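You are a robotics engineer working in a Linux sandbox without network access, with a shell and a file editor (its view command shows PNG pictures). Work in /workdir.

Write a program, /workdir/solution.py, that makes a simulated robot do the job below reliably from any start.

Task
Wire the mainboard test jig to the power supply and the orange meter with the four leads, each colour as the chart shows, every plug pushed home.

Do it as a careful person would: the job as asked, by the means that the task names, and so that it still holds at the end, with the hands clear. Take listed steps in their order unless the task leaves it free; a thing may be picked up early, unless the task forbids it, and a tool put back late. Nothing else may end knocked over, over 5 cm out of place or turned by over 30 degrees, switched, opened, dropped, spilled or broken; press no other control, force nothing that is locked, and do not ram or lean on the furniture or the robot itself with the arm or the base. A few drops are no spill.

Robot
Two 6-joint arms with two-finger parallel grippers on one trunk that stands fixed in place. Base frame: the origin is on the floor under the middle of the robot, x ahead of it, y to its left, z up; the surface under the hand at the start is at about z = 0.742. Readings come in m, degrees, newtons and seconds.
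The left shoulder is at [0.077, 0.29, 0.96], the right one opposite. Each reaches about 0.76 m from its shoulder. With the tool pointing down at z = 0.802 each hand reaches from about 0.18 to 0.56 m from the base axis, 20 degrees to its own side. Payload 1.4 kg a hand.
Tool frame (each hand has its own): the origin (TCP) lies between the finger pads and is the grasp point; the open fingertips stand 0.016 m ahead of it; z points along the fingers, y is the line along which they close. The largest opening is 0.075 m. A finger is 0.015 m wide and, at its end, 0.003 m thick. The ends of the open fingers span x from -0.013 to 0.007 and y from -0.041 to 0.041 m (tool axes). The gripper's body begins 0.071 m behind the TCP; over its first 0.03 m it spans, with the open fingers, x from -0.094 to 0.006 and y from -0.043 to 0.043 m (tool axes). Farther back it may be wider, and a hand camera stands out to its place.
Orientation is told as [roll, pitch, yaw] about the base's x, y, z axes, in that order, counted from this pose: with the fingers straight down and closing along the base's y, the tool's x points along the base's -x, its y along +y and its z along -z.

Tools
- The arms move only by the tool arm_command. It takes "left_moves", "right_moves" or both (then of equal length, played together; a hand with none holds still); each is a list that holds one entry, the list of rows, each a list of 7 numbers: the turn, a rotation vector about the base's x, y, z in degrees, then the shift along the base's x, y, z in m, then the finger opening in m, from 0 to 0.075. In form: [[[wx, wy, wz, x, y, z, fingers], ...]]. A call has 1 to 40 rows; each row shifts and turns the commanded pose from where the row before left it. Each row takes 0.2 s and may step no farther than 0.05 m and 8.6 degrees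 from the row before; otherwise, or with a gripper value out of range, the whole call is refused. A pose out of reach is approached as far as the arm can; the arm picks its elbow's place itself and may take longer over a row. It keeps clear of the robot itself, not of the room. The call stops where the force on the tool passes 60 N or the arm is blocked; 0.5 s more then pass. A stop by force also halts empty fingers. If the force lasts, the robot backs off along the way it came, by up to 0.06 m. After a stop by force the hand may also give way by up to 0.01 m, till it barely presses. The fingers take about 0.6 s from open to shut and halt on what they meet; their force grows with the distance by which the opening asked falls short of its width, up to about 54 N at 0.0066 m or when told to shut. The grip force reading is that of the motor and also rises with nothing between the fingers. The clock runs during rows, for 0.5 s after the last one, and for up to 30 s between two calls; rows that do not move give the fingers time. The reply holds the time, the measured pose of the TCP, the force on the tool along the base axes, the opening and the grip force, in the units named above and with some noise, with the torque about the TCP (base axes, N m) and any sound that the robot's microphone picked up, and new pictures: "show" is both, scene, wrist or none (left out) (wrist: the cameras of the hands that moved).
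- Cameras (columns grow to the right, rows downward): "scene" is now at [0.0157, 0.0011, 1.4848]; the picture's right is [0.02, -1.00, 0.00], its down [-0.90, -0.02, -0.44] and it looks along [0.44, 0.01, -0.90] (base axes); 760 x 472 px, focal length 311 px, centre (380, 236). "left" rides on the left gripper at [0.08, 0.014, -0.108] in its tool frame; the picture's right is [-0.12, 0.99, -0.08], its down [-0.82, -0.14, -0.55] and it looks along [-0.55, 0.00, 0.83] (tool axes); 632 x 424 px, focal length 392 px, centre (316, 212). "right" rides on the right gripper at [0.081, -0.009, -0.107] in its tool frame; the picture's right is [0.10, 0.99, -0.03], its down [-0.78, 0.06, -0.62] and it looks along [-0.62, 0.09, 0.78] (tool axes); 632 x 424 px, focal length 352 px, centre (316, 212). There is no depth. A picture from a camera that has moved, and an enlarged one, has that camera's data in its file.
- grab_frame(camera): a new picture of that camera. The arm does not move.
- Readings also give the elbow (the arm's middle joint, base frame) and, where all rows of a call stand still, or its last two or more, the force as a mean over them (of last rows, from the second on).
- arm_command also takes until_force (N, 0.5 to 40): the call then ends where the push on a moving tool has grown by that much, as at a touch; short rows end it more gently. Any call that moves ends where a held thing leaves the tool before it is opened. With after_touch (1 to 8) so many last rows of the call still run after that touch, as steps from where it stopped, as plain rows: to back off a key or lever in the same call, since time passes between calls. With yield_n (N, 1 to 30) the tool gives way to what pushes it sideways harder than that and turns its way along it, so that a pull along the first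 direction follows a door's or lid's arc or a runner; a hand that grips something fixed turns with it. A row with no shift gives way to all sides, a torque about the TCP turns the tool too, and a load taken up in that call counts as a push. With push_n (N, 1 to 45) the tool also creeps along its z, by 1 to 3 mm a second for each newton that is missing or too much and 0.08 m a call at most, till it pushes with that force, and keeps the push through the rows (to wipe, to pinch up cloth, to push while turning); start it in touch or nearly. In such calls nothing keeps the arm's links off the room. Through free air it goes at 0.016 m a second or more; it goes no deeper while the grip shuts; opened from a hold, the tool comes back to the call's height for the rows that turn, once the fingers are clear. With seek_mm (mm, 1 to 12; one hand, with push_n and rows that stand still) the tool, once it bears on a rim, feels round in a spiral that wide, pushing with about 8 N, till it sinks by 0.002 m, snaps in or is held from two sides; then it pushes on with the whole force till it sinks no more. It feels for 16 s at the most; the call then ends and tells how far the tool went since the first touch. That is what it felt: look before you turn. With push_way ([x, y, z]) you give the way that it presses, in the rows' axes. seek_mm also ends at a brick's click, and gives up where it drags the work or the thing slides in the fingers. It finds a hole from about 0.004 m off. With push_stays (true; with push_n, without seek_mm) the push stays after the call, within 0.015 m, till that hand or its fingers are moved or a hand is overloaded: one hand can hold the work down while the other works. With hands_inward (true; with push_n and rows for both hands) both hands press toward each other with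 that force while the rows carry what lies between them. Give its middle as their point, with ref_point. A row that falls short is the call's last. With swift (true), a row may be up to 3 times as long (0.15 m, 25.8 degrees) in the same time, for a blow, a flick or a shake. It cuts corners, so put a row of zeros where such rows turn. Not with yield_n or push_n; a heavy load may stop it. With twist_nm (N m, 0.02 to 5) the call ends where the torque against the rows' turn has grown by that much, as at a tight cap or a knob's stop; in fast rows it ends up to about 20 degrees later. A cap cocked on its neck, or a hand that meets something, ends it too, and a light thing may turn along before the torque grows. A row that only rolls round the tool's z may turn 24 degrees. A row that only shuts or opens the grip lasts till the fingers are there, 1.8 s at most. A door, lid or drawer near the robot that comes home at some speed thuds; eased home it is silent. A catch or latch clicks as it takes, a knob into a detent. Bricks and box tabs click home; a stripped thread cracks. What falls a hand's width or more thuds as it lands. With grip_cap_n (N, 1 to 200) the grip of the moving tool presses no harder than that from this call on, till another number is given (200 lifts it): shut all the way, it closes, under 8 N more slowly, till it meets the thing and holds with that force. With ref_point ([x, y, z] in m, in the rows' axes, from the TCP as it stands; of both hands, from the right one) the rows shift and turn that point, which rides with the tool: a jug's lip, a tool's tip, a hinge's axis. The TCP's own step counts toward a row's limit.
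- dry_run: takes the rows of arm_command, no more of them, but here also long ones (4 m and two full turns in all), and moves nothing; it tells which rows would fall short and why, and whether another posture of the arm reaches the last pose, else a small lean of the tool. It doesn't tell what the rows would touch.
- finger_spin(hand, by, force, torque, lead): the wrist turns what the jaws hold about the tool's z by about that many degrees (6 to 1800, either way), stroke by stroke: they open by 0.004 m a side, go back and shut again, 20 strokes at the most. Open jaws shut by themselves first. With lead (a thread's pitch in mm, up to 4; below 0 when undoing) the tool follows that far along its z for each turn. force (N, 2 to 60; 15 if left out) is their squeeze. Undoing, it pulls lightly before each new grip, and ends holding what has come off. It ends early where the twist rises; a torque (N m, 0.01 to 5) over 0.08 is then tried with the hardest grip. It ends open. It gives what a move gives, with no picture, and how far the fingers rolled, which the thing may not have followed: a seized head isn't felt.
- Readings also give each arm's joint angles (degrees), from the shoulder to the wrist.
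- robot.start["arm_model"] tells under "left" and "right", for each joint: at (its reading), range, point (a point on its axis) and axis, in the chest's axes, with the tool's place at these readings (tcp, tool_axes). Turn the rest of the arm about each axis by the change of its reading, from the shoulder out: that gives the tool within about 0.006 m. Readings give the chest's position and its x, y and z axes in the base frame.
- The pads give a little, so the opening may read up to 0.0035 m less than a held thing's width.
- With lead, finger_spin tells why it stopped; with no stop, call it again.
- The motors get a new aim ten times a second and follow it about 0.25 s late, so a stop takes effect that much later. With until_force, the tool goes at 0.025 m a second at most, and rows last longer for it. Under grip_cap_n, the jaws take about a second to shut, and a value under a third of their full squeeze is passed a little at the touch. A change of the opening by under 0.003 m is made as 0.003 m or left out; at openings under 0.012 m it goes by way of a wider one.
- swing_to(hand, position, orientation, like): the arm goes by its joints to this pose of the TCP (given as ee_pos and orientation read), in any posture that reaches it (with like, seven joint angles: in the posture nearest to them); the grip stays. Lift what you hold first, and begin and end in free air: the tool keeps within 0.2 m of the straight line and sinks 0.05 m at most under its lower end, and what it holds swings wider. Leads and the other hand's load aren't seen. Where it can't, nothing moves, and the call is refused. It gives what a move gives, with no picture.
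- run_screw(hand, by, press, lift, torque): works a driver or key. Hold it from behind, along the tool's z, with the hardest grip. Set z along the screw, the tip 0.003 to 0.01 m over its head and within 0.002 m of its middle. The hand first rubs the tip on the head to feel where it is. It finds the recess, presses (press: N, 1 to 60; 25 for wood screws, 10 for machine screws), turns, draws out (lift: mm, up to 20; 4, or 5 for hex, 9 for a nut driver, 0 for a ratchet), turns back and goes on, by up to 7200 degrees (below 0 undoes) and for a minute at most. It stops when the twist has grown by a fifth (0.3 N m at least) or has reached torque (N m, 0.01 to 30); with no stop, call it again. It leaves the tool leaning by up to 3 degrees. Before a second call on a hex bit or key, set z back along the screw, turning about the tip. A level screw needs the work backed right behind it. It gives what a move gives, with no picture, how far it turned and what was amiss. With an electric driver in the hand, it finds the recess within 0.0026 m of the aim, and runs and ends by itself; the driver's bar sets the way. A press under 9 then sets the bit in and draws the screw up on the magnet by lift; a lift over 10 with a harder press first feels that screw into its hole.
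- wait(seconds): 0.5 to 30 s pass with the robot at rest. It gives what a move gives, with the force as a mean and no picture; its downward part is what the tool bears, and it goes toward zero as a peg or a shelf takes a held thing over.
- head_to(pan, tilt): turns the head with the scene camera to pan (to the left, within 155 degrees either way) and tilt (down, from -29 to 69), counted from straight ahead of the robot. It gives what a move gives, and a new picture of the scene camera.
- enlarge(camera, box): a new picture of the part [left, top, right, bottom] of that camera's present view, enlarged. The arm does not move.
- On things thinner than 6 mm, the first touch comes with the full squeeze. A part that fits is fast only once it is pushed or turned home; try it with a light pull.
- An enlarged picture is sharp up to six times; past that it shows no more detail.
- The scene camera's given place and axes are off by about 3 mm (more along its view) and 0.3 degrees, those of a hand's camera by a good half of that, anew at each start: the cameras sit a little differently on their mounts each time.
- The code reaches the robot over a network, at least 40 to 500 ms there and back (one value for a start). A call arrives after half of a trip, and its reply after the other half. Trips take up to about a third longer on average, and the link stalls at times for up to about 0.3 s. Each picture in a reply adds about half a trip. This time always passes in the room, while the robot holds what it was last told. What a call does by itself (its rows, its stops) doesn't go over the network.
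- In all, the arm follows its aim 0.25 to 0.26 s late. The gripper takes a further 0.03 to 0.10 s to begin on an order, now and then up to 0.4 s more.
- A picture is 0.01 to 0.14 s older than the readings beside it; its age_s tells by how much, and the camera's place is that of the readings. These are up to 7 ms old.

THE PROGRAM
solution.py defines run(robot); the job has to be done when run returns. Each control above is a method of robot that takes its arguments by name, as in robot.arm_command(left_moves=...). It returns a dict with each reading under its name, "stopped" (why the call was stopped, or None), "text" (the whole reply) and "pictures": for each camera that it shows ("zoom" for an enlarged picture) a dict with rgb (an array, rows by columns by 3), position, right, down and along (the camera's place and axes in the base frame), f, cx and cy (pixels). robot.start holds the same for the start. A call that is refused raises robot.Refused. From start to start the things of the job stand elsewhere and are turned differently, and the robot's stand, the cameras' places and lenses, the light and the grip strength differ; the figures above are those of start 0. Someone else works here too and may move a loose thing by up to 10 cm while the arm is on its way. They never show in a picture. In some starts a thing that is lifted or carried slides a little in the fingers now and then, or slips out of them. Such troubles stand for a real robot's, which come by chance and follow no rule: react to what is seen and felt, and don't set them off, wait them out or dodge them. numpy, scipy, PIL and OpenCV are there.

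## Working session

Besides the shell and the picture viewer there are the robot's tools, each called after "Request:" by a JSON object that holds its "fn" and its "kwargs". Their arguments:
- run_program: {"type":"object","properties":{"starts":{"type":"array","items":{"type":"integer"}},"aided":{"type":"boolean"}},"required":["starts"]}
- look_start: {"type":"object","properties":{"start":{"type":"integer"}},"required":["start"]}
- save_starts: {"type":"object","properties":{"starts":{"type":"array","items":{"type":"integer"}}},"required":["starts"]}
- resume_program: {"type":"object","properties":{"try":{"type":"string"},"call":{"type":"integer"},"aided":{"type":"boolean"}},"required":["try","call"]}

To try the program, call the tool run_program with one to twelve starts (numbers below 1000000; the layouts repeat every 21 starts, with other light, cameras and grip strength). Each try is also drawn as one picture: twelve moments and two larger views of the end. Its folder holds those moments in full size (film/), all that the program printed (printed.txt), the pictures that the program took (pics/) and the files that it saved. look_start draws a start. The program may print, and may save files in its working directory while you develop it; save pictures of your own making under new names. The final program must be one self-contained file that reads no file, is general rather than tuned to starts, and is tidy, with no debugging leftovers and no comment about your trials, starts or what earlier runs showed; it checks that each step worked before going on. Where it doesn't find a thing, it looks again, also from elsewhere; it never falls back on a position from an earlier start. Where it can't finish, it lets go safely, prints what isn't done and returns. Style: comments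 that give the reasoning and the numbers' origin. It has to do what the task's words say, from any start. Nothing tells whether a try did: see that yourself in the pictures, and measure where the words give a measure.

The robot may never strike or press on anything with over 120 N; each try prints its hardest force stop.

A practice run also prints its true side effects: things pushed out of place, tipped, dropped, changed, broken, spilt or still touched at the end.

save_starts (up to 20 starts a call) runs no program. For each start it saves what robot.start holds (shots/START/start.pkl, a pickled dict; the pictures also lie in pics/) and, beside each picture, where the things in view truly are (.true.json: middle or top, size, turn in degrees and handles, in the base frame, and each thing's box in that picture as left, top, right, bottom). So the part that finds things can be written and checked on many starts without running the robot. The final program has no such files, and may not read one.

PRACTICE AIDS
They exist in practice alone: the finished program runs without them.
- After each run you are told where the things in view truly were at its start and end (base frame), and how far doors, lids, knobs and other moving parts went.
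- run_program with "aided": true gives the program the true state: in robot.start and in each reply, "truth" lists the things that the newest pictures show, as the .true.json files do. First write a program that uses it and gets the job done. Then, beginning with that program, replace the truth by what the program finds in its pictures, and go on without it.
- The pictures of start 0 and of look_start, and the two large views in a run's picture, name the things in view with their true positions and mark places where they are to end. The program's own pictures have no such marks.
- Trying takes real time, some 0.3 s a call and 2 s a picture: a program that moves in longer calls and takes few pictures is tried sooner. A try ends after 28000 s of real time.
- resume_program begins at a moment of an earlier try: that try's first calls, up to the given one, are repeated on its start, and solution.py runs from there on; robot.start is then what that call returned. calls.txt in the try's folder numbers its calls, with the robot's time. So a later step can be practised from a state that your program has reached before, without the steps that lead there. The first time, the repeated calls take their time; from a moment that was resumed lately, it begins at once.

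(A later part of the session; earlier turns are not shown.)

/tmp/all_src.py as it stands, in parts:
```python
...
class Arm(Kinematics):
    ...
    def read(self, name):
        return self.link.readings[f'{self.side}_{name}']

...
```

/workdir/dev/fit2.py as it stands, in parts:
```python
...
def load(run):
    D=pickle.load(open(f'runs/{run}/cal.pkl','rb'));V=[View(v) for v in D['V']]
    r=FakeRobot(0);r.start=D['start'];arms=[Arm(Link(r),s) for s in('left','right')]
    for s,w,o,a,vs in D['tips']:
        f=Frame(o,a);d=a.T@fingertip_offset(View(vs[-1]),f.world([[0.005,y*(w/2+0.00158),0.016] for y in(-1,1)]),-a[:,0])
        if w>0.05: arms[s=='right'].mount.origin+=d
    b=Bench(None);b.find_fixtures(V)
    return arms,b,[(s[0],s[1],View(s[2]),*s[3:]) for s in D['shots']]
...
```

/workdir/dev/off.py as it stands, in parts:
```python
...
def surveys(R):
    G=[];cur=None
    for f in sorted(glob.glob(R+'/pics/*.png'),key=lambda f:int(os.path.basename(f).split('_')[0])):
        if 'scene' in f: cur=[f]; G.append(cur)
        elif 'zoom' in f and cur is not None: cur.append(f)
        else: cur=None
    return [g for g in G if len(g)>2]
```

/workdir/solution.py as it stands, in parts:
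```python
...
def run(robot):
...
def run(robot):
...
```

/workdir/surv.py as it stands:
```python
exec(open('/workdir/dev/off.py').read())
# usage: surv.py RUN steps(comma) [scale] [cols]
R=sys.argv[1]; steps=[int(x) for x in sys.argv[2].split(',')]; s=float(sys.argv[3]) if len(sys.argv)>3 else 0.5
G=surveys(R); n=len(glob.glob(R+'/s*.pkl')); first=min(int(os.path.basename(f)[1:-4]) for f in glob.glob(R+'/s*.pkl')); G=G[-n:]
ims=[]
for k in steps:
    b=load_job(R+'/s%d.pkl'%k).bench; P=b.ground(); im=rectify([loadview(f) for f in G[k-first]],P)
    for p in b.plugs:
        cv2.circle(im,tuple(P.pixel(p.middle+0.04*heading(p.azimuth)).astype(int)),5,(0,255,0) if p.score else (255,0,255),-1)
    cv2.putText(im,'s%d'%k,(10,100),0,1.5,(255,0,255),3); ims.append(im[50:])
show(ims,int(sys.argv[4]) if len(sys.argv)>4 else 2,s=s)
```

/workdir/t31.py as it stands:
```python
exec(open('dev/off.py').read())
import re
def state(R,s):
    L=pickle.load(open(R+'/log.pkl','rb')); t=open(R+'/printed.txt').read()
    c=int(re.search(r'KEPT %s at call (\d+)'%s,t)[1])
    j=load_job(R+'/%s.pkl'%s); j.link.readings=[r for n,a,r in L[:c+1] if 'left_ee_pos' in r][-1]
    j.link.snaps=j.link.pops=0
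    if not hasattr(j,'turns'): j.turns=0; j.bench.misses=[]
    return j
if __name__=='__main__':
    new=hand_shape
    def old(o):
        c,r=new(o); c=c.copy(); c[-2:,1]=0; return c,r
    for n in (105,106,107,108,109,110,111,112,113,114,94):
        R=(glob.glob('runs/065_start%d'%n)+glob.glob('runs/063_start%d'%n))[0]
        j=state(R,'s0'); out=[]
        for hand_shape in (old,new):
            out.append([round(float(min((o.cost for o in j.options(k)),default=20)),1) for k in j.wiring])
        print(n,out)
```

View /workdir/view/a.png

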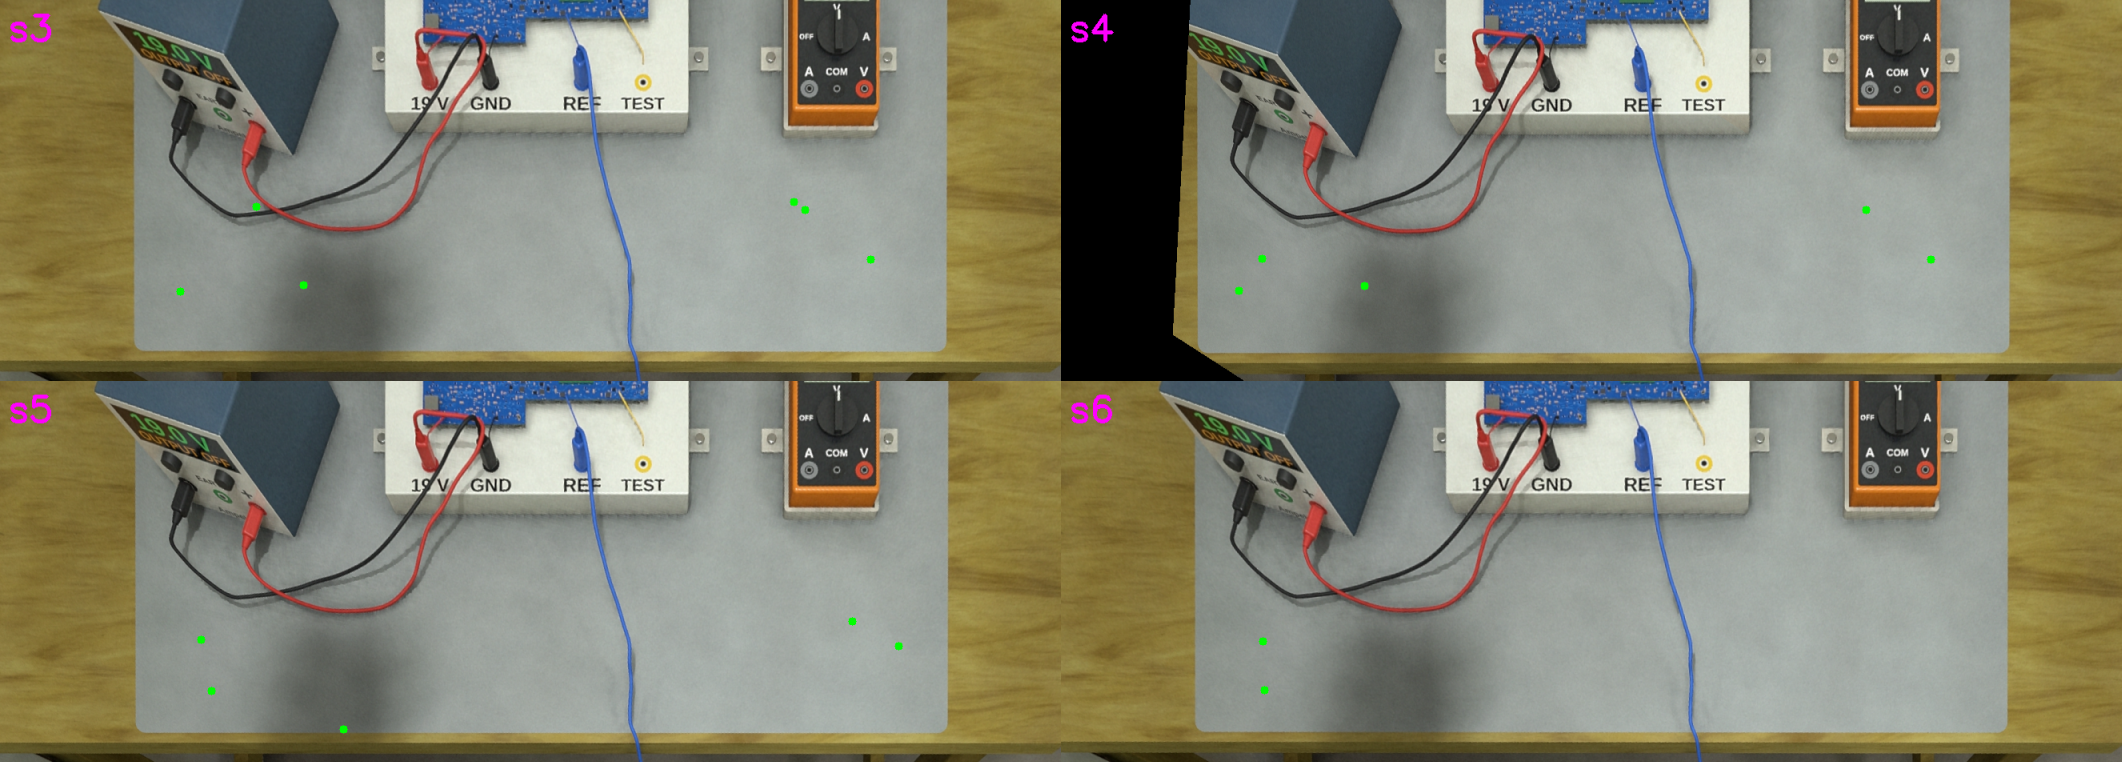

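```bash
cd /workdir && grep -n "def surveys" -A14 dev/off.py && sed 's/G=G\[-n:\]/G=G[int(os.environ.get("OFF",0)):]/' surv.py > surv0.py && python3 - <<'E'
exec(open('/workdir/dev/off.py').read())
G=surveys('runs/075_start36')
for i,g in enumerate(G[:16]): print(i,len(g),g[0])
E
```

```text
74:def surveys(R):
75-    G=[];cur=None
76-    for f in sorted(glob.glob(R+'/pics/*.png'),key=lambda f:int(os.path.basename(f).split('_')[0])):
77-        if 'scene' in f: cur=[f]; G.append(cur)
78-        elif 'zoom' in f and cur is not None: cur.append(f)
79-        else: cur=None
80-    return [g for g in G if len(g)>2]
0 7 runs/075_start36/pics/012_scene.png
1 7 runs/075_start36/pics/021_scene.png
2 5 runs/075_start36/pics/028_scene.png
3 7 runs/075_start36/pics/112_scene.png
4 7 runs/075_start36/pics/189_scene.png
5 7 runs/075_start36/pics/230_scene.png
6 7 runs/075_start36/pics/303_scene.png
7 7 runs/075_start36/pics/370_scene.png
8 7 runs/075_start36/pics/409_scene.png
9 7 runs/075_start36/pics/448_scene.png
10 7 runs/075_start36/pics/455_scene.png
11 6 runs/075_start36/pics/462_scene.png
12 7 runs/075_start36/pics/485_scene.png
13 7 runs/075_start36/pics/492_scene.png
14 6 runs/075_start36/pics/499_scene.png
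15 7 runs/075_start36/pics/505_scene.png
```

```bash
cd /workdir && OFF=3 python3 surv0.py runs/075_start36 0,1,2,3,4,5,6 0.7 2
```

```text
(no output)
```

View /workdir/view/a.png

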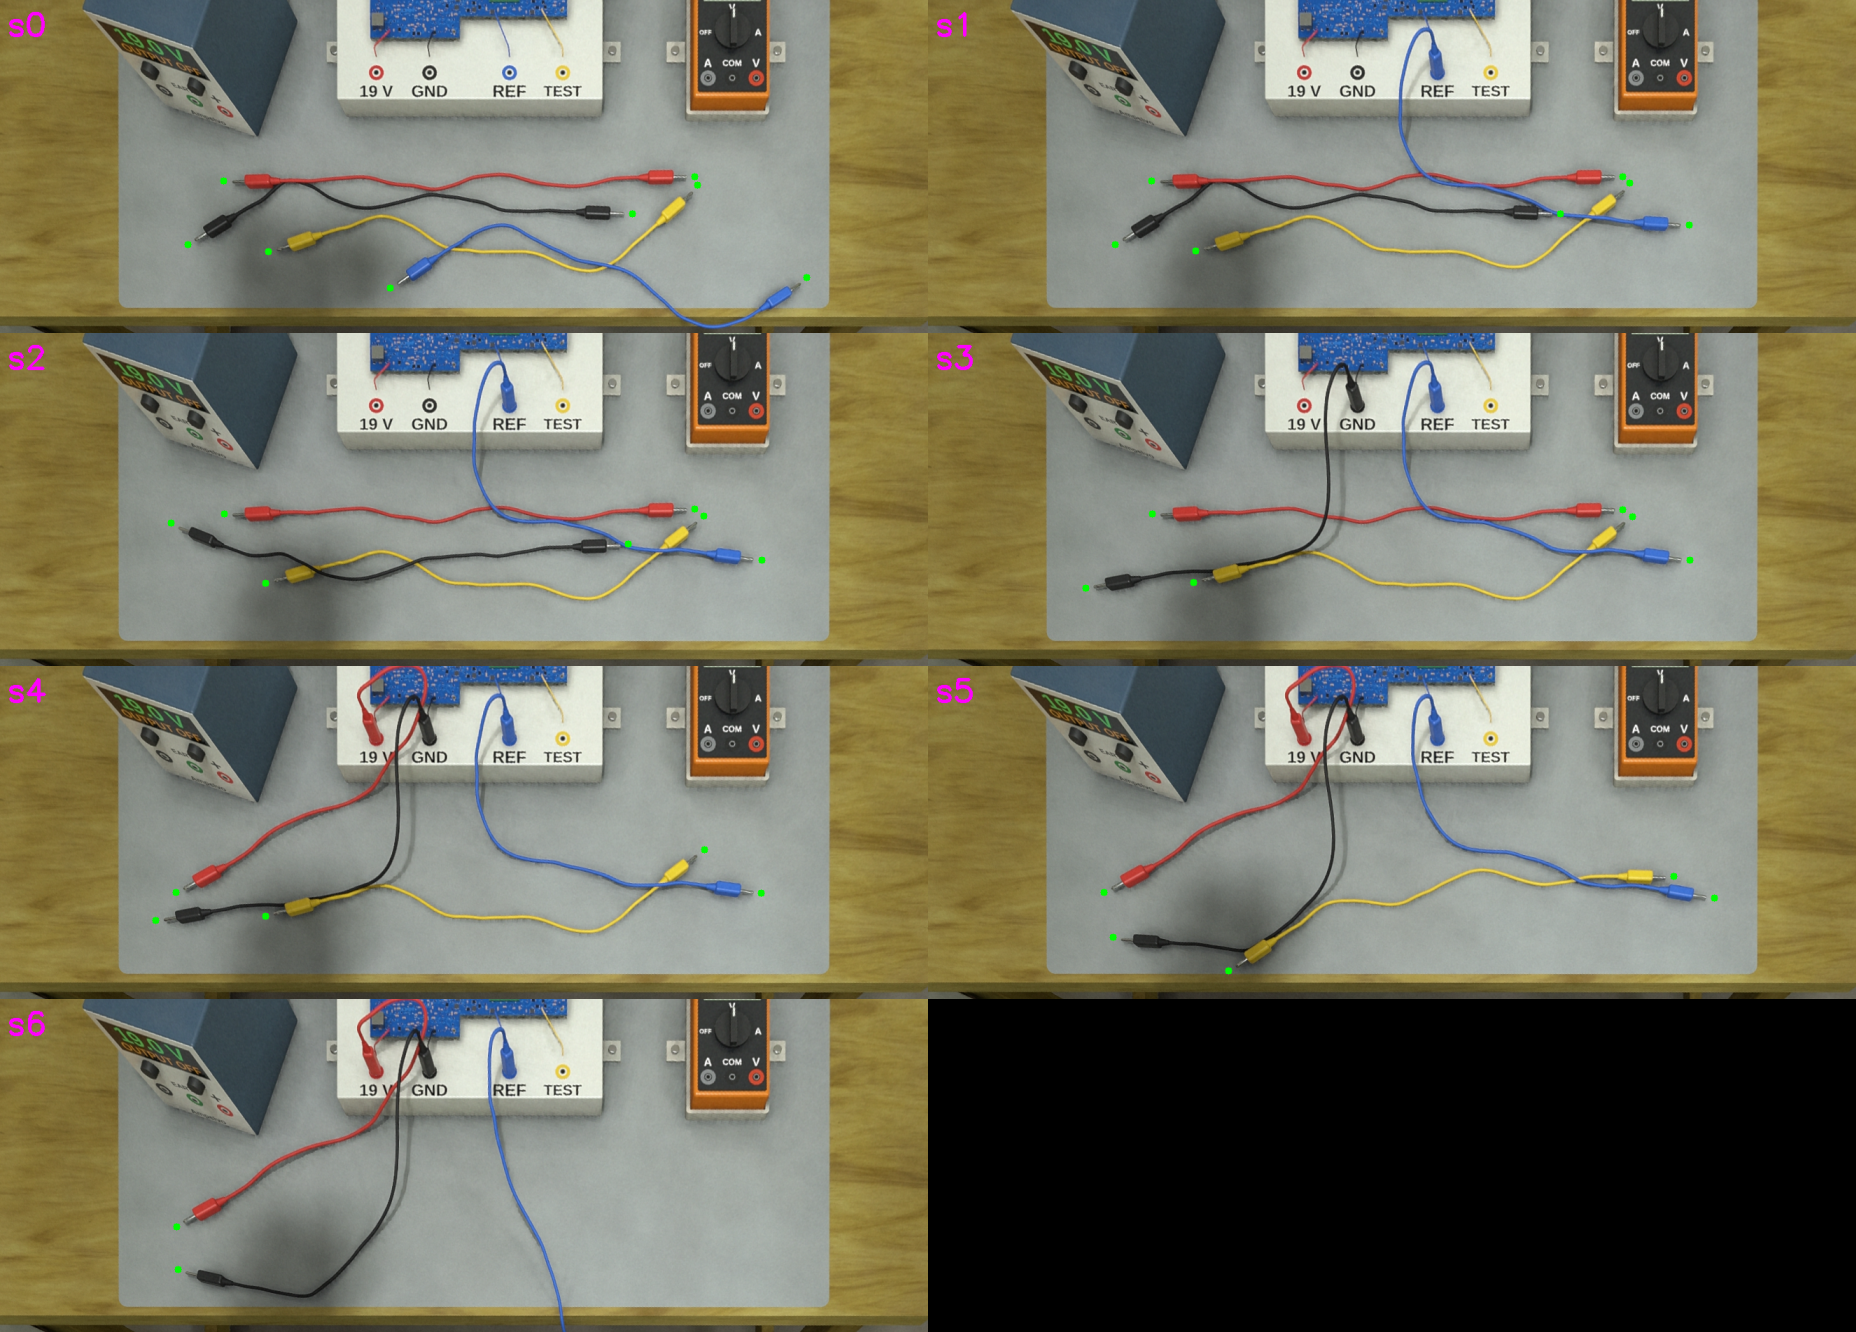

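```bash
cd /workdir && cat t48.py; python3 t48.py runs/075_start36 5 2>&1 | cut -c1-200 | head -60; python3 t48.py runs/075_start36 6 2>&1 | cut -c1-200 | head -45;  ls runs/075_start36/film; sed -n 375,412p runs/075_start36/calls.txt | cut -c1-150
```

```text
s=open('t31.py').read(); exec(s[:s.index("if __name__")])
R=sys.argv[1]; k=int(sys.argv[2])
j=state(R,'s%d'%k); L=pickle.load(open(R+'/log.pkl','rb')); t=open(R+'/printed.txt').read()
c0,c1=[int(re.search(r'KEPT s%d at call (\d+)'%x,t)[1]) for x in (k,k+1)]
S=j.bench.frame
print({n:(S.local(s.panel.origin)/MM).round() for n,s in j.bench.sockets.items()})
for c in range(c0+1,c1):
    n,a,r=L[c]
    if n!='arm_command': print(c,n); continue
    side=[x for x in a if 'moves' in x][0][:-6]; p=j.pilots[side=='right']; rows=np.array(a[side+'_moves'][0])
    j.link.readings=r; f=p.arm.frame(); q=p.arm.q
    g=p.gaps(q[None],0)[:,0]
    print(c,side,len(rows),'tcp',(S.local(f.origin)/MM).round(),'z',(f.axes[:,2]@S.axes).round(2),'x',(f.axes[:,0]@S.axes).round(2),'F',(np.array(r[side+'_wrist_force'])@S.axes).round(),'w',r[side+'_grip_width'],'gap',g.argmin(),round(g.min()/MM),(r['stopped'] or '')[:20])
{'jig 19 V': array([-103.,    0.,   28.]), 'jig GND': array([-44.,  -0.,  28.]), 'jig REF': array([44., -0., 28.]), 'jig TEST': array([103.,   0.,  28.]), 'meter A': array([264.,  -9.,  32.]), 'meter 
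378 left 20 tcp [ -64. -169.  147.] z [-0.01  0.01 -1.  ] x [-1.   -0.05  0.01] F [-0.  0.  1.] w 0.026 gap 15 130 
379 left 7 tcp [ -60. -166.   77.] z [-0. -0. -1.] x [-1.   -0.04  0.  ] F [ 0. -0.  1.] w 0.026 gap 15 61 
380 left 2 tcp [ -62. -169.   57.] z [ 0.  0. -1.] x [-1.   -0.03 -0.  ] F [ 1.  1. -0.] w 0.026 gap 15 41 
381 left 2 tcp [ -62. -168.   45.] z [ 0. -0. -1.] x [-1.   -0.03 -0.  ] F [-1. -3.  1.] w 0.026 gap 15 29 
382 left 2 tcp [ -61. -167.   38.] z [ 0.  0. -1.] x [-1.   -0.03 -0.  ] F [-0. -0.  1.] w 0.026 gap 15 21 
383 left 2 tcp [ -61. -168.   31.] z [ 0. -0. -1.] x [-1.   -0.03 -0.  ] F [ 1. -0.  1.] w 0.026 gap 15 15 
384 left 2 tcp [ -62. -168.   26.] z [ 0. -0. -1.] x [-1.   -0.03 -0.  ] F [ 0. -2.  2.] w 0.026 gap 15 9 
385 left 2 tcp [ -62. -168.   23.] z [-0. -0. -1.] x [-1.   -0.03  0.  ] F [-0. -2.  1.] w 0.026 gap 15 6 
386 left 2 tcp [ -61. -167.   20.] z [ 0. -0. -1.] x [-1.   -0.03 -0.  ] F [ 0. -0.  1.] w 0.026 gap 15 4 
387 left 2 tcp [ -62. -167.   17.] z [ 0. -0. -1.] x [-1.   -0.04 -0.  ] F [ 0. -1.  1.] w 0.026 gap 15 1 
388 left 2 tcp [ -62. -167.   16.] z [ 0. -0. -1.] x [-1.   -0.03 -0.  ] F [ 0. -1.  8.] w 0.026 gap 15 0 
389 left 2 tcp [ -62. -167.   16.] z [-0. -0. -1.] x [-1.   -0.03  0.  ] F [-0. -3. 14.] w 0.0258 gap 15 -1 
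390 left 2 tcp [ -62. -167.   16.] z [-0. -0. -1.] x [-1.   -0.03  0.  ] F [ 2. -1.  9.] w 0.026 gap 15 0 
391 left 2 tcp [ -62. -166.   16.] z [-0.  0. -1.] x [-1.   -0.03  0.  ] F [ 1. -1.  9.] w 0.0012 gap 15 0 
392 left 4 tcp [ -61. -167.   73.] z [-0.01 -0.   -1.  ] x [-1.   -0.03  0.01] F [-1.  0. -2.] w 0.0012 gap 15 56 
393 left 8 tcp [ -62. -166.  148.] z [-0.01 -0.   -1.  ] x [-1.   -0.03  0.01] F [ 1.  0. -1.] w 0.0012 gap 15 131 
394 left 5 tcp [ -95. -146.  148.] z [ 0.    0.01 -1.  ] x [-0.97 -0.24 -0.01] F [-1. -4. -0.] w 0.0012 gap 15 132 
395 left 7 tcp [ -96. -145.   76.] z [-0.   -0.01 -1.  ] x [-0.97 -0.25  0.  ] F [-0. -0.  1.] w 0.0012 gap 15 59 
396 left 2 tcp [ -95. -145.   59.] z [ 0.  0. -1.] x [-0.97 -0.25 -0.  ] F [-1.  0.  1.] w 0.0012 gap 15 43 
397 left 2 tcp [ -95. -146.   45.] z [ 0. -0. -1.] x [-0.97 -0.25 -0.  ] F [0. 0. 2.] w 0.0012 gap 15 29 
398 left 2 tcp [ -96. -145.   37.] z [-0. -0. -1.] x [-0.97 -0.25  0.  ] F [ 0. -2.  2.] w 0.0012 gap 15 20 
399 left 2 tcp [ -95. -144.   31.] z [ 0.  0. -1.] x [-0.97 -0.25 -0.  ] F [-0. -1.  2.] w 0.0012 gap 15 14 
400 left 2 tcp [ -96. -145.   27.] z [ 0.  0. -1.] x [-0.97 -0.24 -0.  ] F [-1. -1.  2.] w 0.0012 gap 15 11 
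401 left 2 tcp [ -97. -144.   24.] z [ 0.  0. -1.] x [-0.97 -0.24 -0.  ] F [ 1. -1.  1.] w 0.0012 gap 15 8 
402 left 2 tcp [ -97. -144.   22.] z [ 0.  0. -1.] x [-0.97 -0.24 -0.  ] F [ 1. -1.  1.] w 0.0012 gap 15 5 
403 left 2 tcp [ -96. -144.   20.] z [ 0.  0. -1.] x [-0.97 -0.24 -0.  ] F [2. 1. 5.] w 0.0012 gap 15 3 
404 left 2 tcp [ -96. -144.   20.] z [ 0.  0. -1.] x [-0.97 -0.24 -0.  ] F [1. 1. 5.] w 0.0012 gap 15 3 
405 left 2 tcp [ -97. -145.   20.] z [-0. -0. -1.] x [-0.97 -0.24  0.  ] F [1. 1. 0.] w 0.026 gap 15 4 
406 left 4 tcp [ -96. -142.   74.] z [-0.  0. -1.] x [-0.97 -0.24 -0.  ] F [ 1. -0. -2.] w 0.026 gap 15 58 
407 left 7 tcp [ -97. -144.  147.] z [-0.  0. -1.] x [-0.97 -0.24 -0.  ] F [ 0. -0. -2.] w 0.026 gap 15 131 
408 left 20 tcp [-114. -254.  503.] z [ 0.17  0.85 -0.5 ] x [-0.1  -0.49 -0.87] F [ 1.  1. -3.] w 0.026 gap 22 138 
409 head_to
410 enlarge
411 enlarge
412 enlarge
413 enlarge
414 enlarge
415 enlarge
416 head_to
417 enlarge
418 enlarge
419 enlarge
420 enlarge
421 enlarge
422 enlarge
423 head_to
424 enlarge
425 enlarge
426 enlarge
427 enlarge
{'jig 19 V': array([-103.,    0.,   28.]), 'jig GND': array([-44.,  -0.,  28.]), 'jig REF': array([44., -0., 28.]), 'jig TEST': array([103.,   0.,  28.]), 'meter A': array([264.,  -9.,  32.]), 'meter 
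429 left 36 tcp [-524.  147.  123.] z [-0.52  0.57 -0.64] x [ 0.81  0.58 -0.13] F [ 4. -8.  1.] w 0.0 gap 15 3 
430 left 5 tcp [-522.  143.   72.] z [-0.51  0.56 -0.65] x [ 0.8   0.58 -0.14] F [ 3. -5.  1.] w 0.0 gap 15 7 
431 left 2 tcp [-522.  145.   50.] z [-0.52  0.56 -0.65] x [ 0.8   0.58 -0.14] F [ 5. -8.  2.] w 0.0 gap 15 5 
432 left 2 tcp [-524.  145.   37.] z [-0.52  0.56 -0.64] x [ 0.8   0.58 -0.14] F [-1.  1.  1.] w 0.0 gap 15 6 
433 left 2 tcp [-524.  146.   27.] z [-0.52  0.56 -0.64] x [ 0.8   0.58 -0.14] F [ 5. -6.  2.] w 0.0 gap 15 5 
434 left 2 tcp [-523.  144.   14.] z [-0.52  0.56 -0.64] x [ 0.8   0.58 -0.14] F [ 5. -8.  3.] w 0.0 gap 14 0 
435 left 2 tcp [-528.  133.   12.] z [-0.51  0.57 -0.64] x [ 0.81  0.58 -0.13] F [-4.  7. -2.] w 0.0 gap 14 -2 
436 left 2 tcp [-537.  120.   12.] z [-0.51  0.57 -0.64] x [ 0.81  0.58 -0.13] F [-5.  6. -2.] w 0.0 gap 16 -5 
437 left 2 tcp [-544.  107.   12.] z [-0.51  0.57 -0.64] x [ 0.81  0.58 -0.13] F [-4.  6. -2.] w 0.0 gap 16 -13 
438 left 2 tcp [-553.   93.   12.] z [-0.51  0.57 -0.64] x [ 0.8   0.58 -0.13] F [-3.  5. -1.] w 0.0 gap 16 -21 
439 left 2 tcp [-560.   79.   12.] z [-0.51  0.56 -0.65] x [ 0.8   0.58 -0.13] F [-5.  6. -2.] w 0.0 gap 16 -28 
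440 left 2 tcp [-567.   65.   12.] z [-0.51  0.56 -0.65] x [ 0.81  0.58 -0.13] F [-3.  4. -2.] w 0.0 gap 16 -35 
441 left 2 tcp [-574.   53.   12.] z [-0.51  0.57 -0.65] x [ 0.81  0.58 -0.13] F [-3.  4. -1.] w 0.0 gap 16 -43 
442 left 5 tcp [-552.   92.   73.] z [-0.51  0.57 -0.64] x [ 0.81  0.57 -0.14] F [-4.  4. -3.] w 0.0 gap 16 -20 
443 left 2 tcp [-552.   93.   72.] z [-0.51  0.57 -0.64] x [ 0.81  0.57 -0.14] F [-0. -0. -1.] w 0.026 gap 16 -20 
444 left 36 tcp [-115. -255.  504.] z [ 0.18  0.85 -0.49] x [-0.09 -0.48 -0.87] F [-2. -0. -3.] w 0.026 gap 21 138 
445 head_to
446 enlarge
447 enlarge
448 enlarge
449 enlarge
450 enlarge
451 enlarge
452 head_to
453 enlarge
454 enlarge
455 enlarge
456 enlarge
457 enlarge
458 enlarge
459 head_to
460 enlarge
461 enlarge
462 enlarge
463 enlarge
00_0s.png
01_1068s.png
02_1593s.png
03_1796s.png
04_1849s.png
05_1964s.png
06_2037s.png
07_2068s.png
08_2099s.png
09_2124s.png
10_2148s.png
11_2218s.png
375 690.1 s enlarge
376 690.2 s enlarge
377 690.3 s enlarge
378 702.0 s arm_command
379 704.0 s arm_command
380 705.0 s arm_command
381 706.0 s arm_command
382 707.0 s arm_command
383 708.0 s arm_command
384 709.0 s arm_command
385 710.0 s arm_command
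386 711.0 s arm_command
387 712.0 s arm_command
388 713.0 s arm_command
389 714.0 s arm_command
390 715.0 s arm_command
391 716.2 s arm_command
392 717.6 s arm_command
393 719.9 s arm_command
394 721.5 s arm_command
395 723.5 s arm_command
396 724.5 s arm_command
397 725.5 s arm_command
398 726.5 s arm_command
399 727.5 s arm_command
400 728.6 s arm_command
401 729.6 s arm_command
402 730.6 s arm_command
403 731.6 s arm_command
404 732.6 s arm_command
405 734.6 s arm_command
406 736.1 s arm_command
407 738.1 s arm_command
408 742.7 s arm_command
409 743.8 s head_to
410 744.0 s enlarge
411 744.1 s enlarge
412 744.2 s enlarge
```

```bash
cd /workdir && cat src/f_plan.py src/h_hold.py
```

```text
# ---------------------------------------------------------------- keeping clear

FINGERTIPS = 16 * MM * UP       # in the tool's frame
SELF_GAP = 18 * MM              # the robot stops an arm this far short of its own parts


def hand_shape(opening):
    """Spheres (tool frame) that cover the gripper, measured from its outline in pictures.

    Their radii include a margin that grows away from the fingertips, as the effect of a wrong lean does."""
    depths = np.array([16, 10, 3, -4, -12, -20, -28, -36, -43, -50]) * MM
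    heels = np.interp(-depths, np.array([-16, 33.5, 43.5, 49]) * MM, np.array([-5.5, -54.5, -74.5, -94]) * MM)
    thicknesses = np.interp(-depths, np.array([-16, 3, 20, 35, 50]) * MM, np.array([3, 7, 13, 20, 28]) * MM)
    spheres = [(x, side * (opening / 2 + thickness), z, 0)
               for z, heel, thickness in zip(depths, heels, thicknesses)
               for x in np.linspace(heel, 6 * MM, 2 + int(-heel / 0.016)) for side in (-1, 1)]
    spheres += zip(*grid(np.linspace(-0.094, 0.006, 4), np.linspace(-0.045, 0.045, 4), [-0.055, -0.085], [0]))
    spheres += [(-0.044, 0, z, 0.028) for z in (-0.11, -0.14)]                          # motors
    spheres += [(x, 0, -0.122, 0.002) for x in (0.02, 0.055)]                           # the camera's stalk
    spheres += [(0.087, y, -0.12, 0.008) for y in (-0.009, 0.009)]                      # camera
    spheres = np.array(spheres)
    return spheres[:, :3], spheres[:, 3] + 0.06 * norm(spheres[:, :3] - FINGERTIPS)


class Pilot:
    """Finds and takes ways for one arm that touch nothing."""

    def __init__(self, arm, bench):
        self.arm, self.bench = arm, bench
        self.random = np.random.default_rng(0)
        self.mate = None            # the other arm's pilot
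        self.colour = None          # of the lead that is being worked on
        self.hold = None            # the tool's frame within the plug's, while the fingers are shut on that lead

    def parked(self):
        return np.abs(self.arm.q - Arm.PARK).max() < 10 * DEG

    def obstacles(self):
        """Boxes round what the arm must not touch. The room's are measured in pictures and go with the bench."""
        frame, foot = self.bench.frame, self.arm.foot
        plugs = [Box(Frame.level(plug.middle, plug.azimuth), [-0.02, -0.006, -0.006], [0.015, 0.006, 0.006])
                 for plug in self.bench.plugs if plug.score and plug.colour != self.colour]
        return self.bench.devices() + plugs + [
            Box(frame, [-2, -2, -1], [2, 2, 0]),                    # bench top
            Box(frame, [-2, 0.165, 0], [2, 2, 2]),                  # back wall
            Box(frame, [-2, -2, 0], [-0.6, 2, 2]),                  # side wall with the door and its lever
            Box(frame, [-2, -0.02, 0.56], [2, 2, 2]),               # shelves
            Box(self.bench.chart.frame, [-0.215, 0, -0.1], [0.215, 0.35, 0.005]),
            Box(BASE, BASE_PLATE.low, BASE_PLATE.high + SELF_GAP),
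            Box(BASE, [-0.2, -0.07, 0], [0.02, 0.07, 2]),           # mast and head
            Box(Frame.level(foot, 0), [-0.06, -0.06, -0.2], [0.07, 0.06, 0.05])]        # own shoulder

    def spheres(self, q, opening):
        """For each row of joint angles, the centres of spheres that cover the hand, a held pin and the forearm."""
        centres, radii = hand_shape(opening)
        if self.hold:
            centres = np.vstack([centres, self.hold.local([PLUG_LENGTH / 2 + PIN_LENGTH, 0, 0])])
            radii = np.r_[radii, 2 * MM]
        tool, tcp = self.arm.pose(q)
        joints, axes, _, _ = self.arm.chain(q)
        motor = joints[:, 4] - 0.065 * axes[:, 4]       # it stands out along the wrist's yaw axis
        limb = np.stack([*np.linspace(joints[:, 2], joints[:, 3], 6), joints[:, 4], motor], 1)      # 0.1 m thick
        return np.concatenate([tcp[:, None] + centres @ np.swapaxes(tool, 1, 2), limb], 1), np.r_[radii, [0.05] * 8]

    def gaps(self, q, opening):
        """The gap between the arm and each obstacle. If a held lead's other end is in, its slack counts as one too."""
        centres, radii = self.spheres(q, opening)
        gaps = [(box.distance(centres) - radii).min(1) for box in self.obstacles()]
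        if self.hold:
            gaps.append(self.bench.slack(self.colour, self.arm.pose(q)[1]))
        if not self.mate.parked():
            gaps.append(self.gap_to_mate(centres, radii) - SELF_GAP)
        return np.array(gaps)

    def clearance(self, q, opening):
        return self.gaps(q, opening).min(0)

    def gap_to_mate(self, centres, radii):
        (others,), sizes = self.mate.spheres(self.mate.arm.q[None], PLUG_WIDTH)
        return np.min([(norm(centres - other) - radii).min(1) - size for other, size in zip(others, sizes)], axis=0)

    def room(self, q, opening):
        """Like `clearance`, but -1 for poses within 3 degrees of a joint's limit."""
        room, reached = np.full(len(q), -1.0), self.arm.slack(q) > 3 * DEG
        if reached.any():
            room[reached] = self.clearance(q[reached], opening)
        return room

    def altitude(self, q):
        """The height of the arm's lowest point over the bench."""
        centres, radii = self.spheres(q, self.arm.opening)
        return (centres[..., 2] - radii).min(1) - self.bench.height

    def postures(self, points, low, high):
        """Tool axes for an arm that is turned toward each point, drawn from a range of the hand's pitch (180 is
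        straight down) and the wrist's yaw and roll, in degrees."""
        pitch, yaw, roll = self.random.uniform(low, high, (len(points), 3)).T * DEG
        return self.arm.chain(np.c_[azimuth_of(points - self.arm.foot), pitch, 0 * yaw, 0 * yaw, yaw, roll]).tool

    def leg(self, start, end, straight):
        """A path on which the tool turns as the joints would turn it, while the TCP may be made to go straight."""
        path = np.linspace(start, end, 3 + int(np.abs(end - start).max() / (4 * DEG)))
        if straight:
            _, _, tool, tcp = self.arm.chain(path)
            path = self.arm.angles(tool, np.linspace(tcp[0], tcp[-1], len(tcp)))
        return path[1:]

    def go(self, goal, margin=0.02):
        """Go straight if that is free, else by way of a point that is sought ever farther from the middle.

        Straight legs drag a lead about the least, but a wrist that is bent far aside cannot always follow them."""
        arm, start = self.arm, self.arm.q
        ends = np.array([start, goal])
        margin = min(margin, self.clearance(ends, arm.opening).min() - 2 * MM)
        floor = min(ARCH_HEIGHT, *self.altitude(ends)) - 0.02
        for straight, spread in itertools.product([True, False] * 2, np.linspace(0, 1, 150)):
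            via = ends.mean(0) + spread * self.random.normal(0, 0.4, 6)
            if straight:
                middle = arm.chain(ends).tcp.mean(0) + spread * self.random.normal([0, 0, 0.1], [0.12, 0.12, 0.06])
                via = arm.angles(arm.chain(via).tool, middle)
            path = np.vstack([self.leg(start, via, straight), self.leg(via, goal, straight)])
            if (np.abs(np.diff(path, axis=0)).max() < 12 * DEG and      # a longer step means that a joint flips
                    arm.slack(path).min() > min(0, arm.slack(start) - DEG) and
                    self.altitude(path).min() > floor and self.clearance(path, arm.opening).min() > margin):
                return arm.move(path)
        raise Failed(f'no free way was found for the {arm.side} arm')

    def raised(self, q):
        """The pose straight over q that is above the arches of the leads, or as near to that as there is room."""
        tool, tcp = self.arm.pose(q)
        rises = np.linspace(0, max(ARCH_HEIGHT - self.altitude(q[None])[0], 0), 10)
        poses = self.arm.solve(tool, tcp + np.outer(rises, UP))
        room = self.room(poses, self.arm.opening)
        return poses[np.argmin(np.r_[room[1:] > np.clip(room[0] - 2 * MM, 0, 0.01), False])]

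    def hop(self, goal):
        """Go up, over and down: a cable met from above gives way, but one met from the side is dragged along."""
        for pose in (self.raised(self.arm.q), self.raised(goal)):
            if min(np.abs(pose - self.arm.q).max(), np.abs(pose - goal).max()) > 2 * DEG:
                self.go(pose)
        self.go(goal)


# ---------------------------------------------------------------- ways of holding and inserting a plug

JAW_GAP = 26 * MM           # the opening round a 12 mm plug: more than the arm errs by, and little room is taken
HOVER = 0.06                # the height from which the hand comes straight down, and to which it lifts

# `pin` is the frame of a plug that is home: its origin is the body's middle, and x points into the socket.
Insertion = namedtuple('Insertion', 'cost pilot hold pin')


def hold_at(lean, camera_ahead, back, thickness):
    """The tool's frame within that of a thing that lies on the bench (x toward its pin, z up).

    The fingers lean toward the pin, and their tips rest on the bench, `back` behind the thing's middle."""
    axes = turn([0, 1, 0], -lean) @ np.diag([1.0, -1, -1] if camera_ahead else [-1.0, 1, -1])
    tips = np.array([[-12.5, 0, 16], [0, 0, 16], [6, 0, 16]]) * MM @ axes.T      # heel, middle and toe of a fingertip
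    return Frame([-back - tips[1, 0], 0, -tips[:, 2].min() - thickness / 2], axes)


def insertions(pilot, name, toward):
    """For each hold with which this arm can bring a plug home in the socket, the best roll about the pin.

    `toward` is the direction in which the cable will leave."""
    arm, bench, panel = pilot.arm, pilot.bench, pilot.bench.sockets[name].panel
    # Leaning farther, the gripper's heel (29 degrees) or its camera (50) would meet the bench at the pick.
    leans = [(lean, True) for lean in range(29, -8, -6)] + [(lean, False) for lean in range(50, -1, -10)]
    rolls = np.arange(-180, 180, 4) * DEG
    pins = panel.axes @ turn(UP, rolls) @ np.transpose([[0, 0, -1], [-1, 0, 0], [0, 1, 0]])
    home = panel.world(bench.scale * PLUG_LENGTH / 2 * UP)
    spare = np.array([6, 6, 14, 20, 20, 12]) * DEG      # by this much the joints are aimed farther for the push
    options = []
    for lean, camera_ahead in leans:
        hold = hold_at(lean * DEG, camera_ahead, (4 if 'supply' in name else 1) * MM, bench.scale * PLUG_WIDTH)
        poses = [arm.solve(pins @ hold.axes, home + pins @ (hold.origin - [out, 0, 0]))
                 for out in (0, PIN_LENGTH + 12 * MM)]
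        room = np.min([pilot.room(q, PLUG_WIDTH + 3 * MM) for q in poses], axis=0)
        # Wanted are room, a straight wrist, range to spare, and that the cable falls away from the hand.
        cost = (np.maximum(8 * MM - room, 0) / (6 * MM)) ** 2 + poses[0][:, 4] ** 2
        cost += (np.minimum(arm.slack(poses[0], spare), 0) / (8 * DEG)) ** 2
        if 'supply' in name:        # the camera should face the panel
            cost += 0.5 * rolls ** 2 + 1.5 * camera_ahead
        else:
            cost += 0.4 * (1 - pins @ hold.axes[:, 2] @ toward)
        best = cost.argmin()
        if room[best] > -10 * MM:
            options.append(Insertion(cost[best], pilot, hold, Frame(home, pins[best])))
    return options


def can_take(pilot, hold, middles, azimuths):
    """Which of these lying plugs the hand can come down on with that hold."""
    axes, able = turn(UP, azimuths), np.ones(len(azimuths), bool)
    for height in (6 * MM, HOVER):
        if able.any():
            q = pilot.arm.solve(axes[able] @ hold.axes, (middles + axes @ hold.origin)[able] + height * UP)
            able[able] = pilot.room(q, JAW_GAP) > 0
    return able
```

```bash
cd /workdir && cp solution.py sol_d6.py && cat > mkreplay.py <<'E'
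import sys,pickle,numpy as np
# usage: mkreplay.py RUN first last : replays the recorded calls first..last with pictures
R,a,b=sys.argv[1],int(sys.argv[2]),int(sys.argv[3])
L=pickle.load(open(R+'/log.pkl','rb'))
def plain(x): return np.array(x).tolist() if isinstance(x,(list,np.ndarray)) else x
calls=[(L[c][0],{k:plain(v) for k,v in L[c][1].items()}) for c in range(a,b+1)]
open('/workdir/solution.py','w').write('CALLS=%r\ndef run(robot):\n    for i,(n,a) in enumerate(CALLS):\n        if n=="arm_command": a["show"]="both"\n        r=getattr(robot,n)(**a)\n        print(i+%d,n,r.get("time"),[l for l in r["text"].splitlines() if "hear" in l or "sound" in l])\n'%(calls,a))
E
python3 - <<'E'
import pickle
L=pickle.load(open('/workdir/runs/075_start36/log.pkl','rb'))
for c in (376,377,378,390,391,392): print(c,L[c][0],L[c][2].get('time'))
E
```

```text
376 enlarge None
377 enlarge None
378 arm_command 702.0
390 arm_command 715.0
391 arm_command 716.2
392 arm_command 717.6
```

```bash
cd /workdir && python3 mkreplay.py runs/075_start36 392 408 && cut -c1-200 solution.py
```

```text
CALLS=[('arm_command', {'left_moves': [[[-0.002358469600167673, -0.010235472145952444, 1.81859097240464e-05, 0.0002841036930808505, -5.913722615374928e-05, 0.01926067936736975, 0.0], [-0.0021065574757
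def run(robot):
    for i,(n,a) in enumerate(CALLS):
        if n=="arm_command": a["show"]="both"
        r=getattr(robot,n)(**a)
        print(i+392,n,r.get("time"),[l for l in r["text"].splitlines() if "hear" in l or "sound" in l])
```

Request:
{"fn": "resume_program", "kwargs": {"try": "075_start36", "call": 391}}

```text
start 36: the program ran to its end; ended at 744 s after 17 calls; force stops 0; side effects: rig yellow lead a on the floor; picture: runs/076_start36/film.png
truly, at the start (base frame, m): red patch lead middle [0.439, 0.239, 0.744]; red banana plug middle [0.383, 0.47, 0.747], turned 15.0 degrees; red banana plug middle [0.494, 0.008, 0.747], turned 14.0 degrees; yellow patch lead middle [0.377, 0.186, 0.744]; yellow banana plug middle [0.325, 0.406, 0.747], turned 32.0 degrees; yellow banana plug middle [0.466, -0.011, 0.747], turned 55.0 degrees; black patch lead middle [0.401, 0.3, 0.744]; black banana plug middle [0.319, 0.503, 0.747], turned 45.0 degrees; black banana plug middle [0.438, 0.069, 0.747], turned 11.0 degrees; blue patch lead middle [0.371, 0.061, 0.745]; blue banana plug middle [0.323, 0.267, 0.747], turned 48.0 degrees; blue banana plug middle [0.394, -0.153, 0.747], turned 46.0 degrees; small power supply middle [0.509, 0.527, 0.805], turned -96.0 degrees
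truly, at the end (base frame, m): red patch lead middle [0.475, 0.368, 0.78]; red banana plug middle [0.52, 0.348, 0.778], turned 103.0 degrees; red banana plug middle [0.334, 0.519, 0.747], turned -154.0 degrees; black patch lead middle [0.375, 0.34, 0.772]; black banana plug middle [0.533, 0.29, 0.778], turned 151.0 degrees; black banana plug middle [0.263, 0.499, 0.747], turned 0.0 degrees; blue patch lead middle [0.402, 0.145, 0.764]; blue banana plug middle [0.294, 0.079, 0.611], turned 170.0 degrees; blue banana plug middle [0.553, 0.204, 0.778], turned -37.0 degrees
392 arm_command 717.6 []
393 arm_command 719.9 []
394 arm_command 721.6 []
395 arm_command 723.7 []
396 arm_command 724.8 []
397 arm_command 725.9 []
398 arm_command 727.0 []
399 arm_command 728.0 []
400 arm_command 729.1 []
401 arm_command 730.2 []
402 arm_command 731.3 []
403 arm_command 732.4 []
404 arm_command 733.4 []
405 arm_command 735.5 []
406 arm_command 737.0 []
407 arm_command 739.1 ['heard: thud, thud']
408 arm_command 743.8 []
```

```bash
cd /workdir && ls runs/076_start36/pics | head -50 | tr '\n' ' '; python3 - <<'E'
import cv2,glob,numpy as np
fs=sorted(glob.glob('/workdir/runs/076_start36/pics/*scene.png'))
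print(len(fs))
sel=[0,1,2,3,4,7,12,13,14]
ims=[]
for k in sel:
    im=cv2.imread(fs[k-17]); im=cv2.resize(im[130:400,170:590],None,fx=1.5,fy=1.5,interpolation=cv2.INTER_CUBIC); cv2.putText(im,str(392+k),(5,25),0,0.8,(255,0,255),2); ims.append(im)
cv2.imwrite('/workdir/view/a.png',np.vstack([np.hstack(ims[i:i+3]) for i in (0,3,6)]))
E
```

```text
438_left.json 438_left.png 438_scene.json 438_scene.png 439_left.json 439_left.png 439_scene.json 439_scene.png 440_left.json 440_left.png 440_scene.json 440_scene.png 441_left.json 441_left.png 441_scene.json 441_scene.png 442_left.json 442_left.png 442_scene.json 442_scene.png 443_left.json 443_left.png 443_scene.json 443_scene.png 444_left.json 444_left.png 444_scene.json 444_scene.png 445_left.json 445_left.png 445_scene.json 445_scene.png 446_left.json 446_left.png 446_scene.json 446_scene.png 447_left.json 447_left.png 447_scene.json 447_scene.png 448_left.json 448_left.png 448_scene.json 448_scene.png 449_left.json 449_left.png 449_scene.json 449_scene.png 450_left.json 450_left.png 17
```

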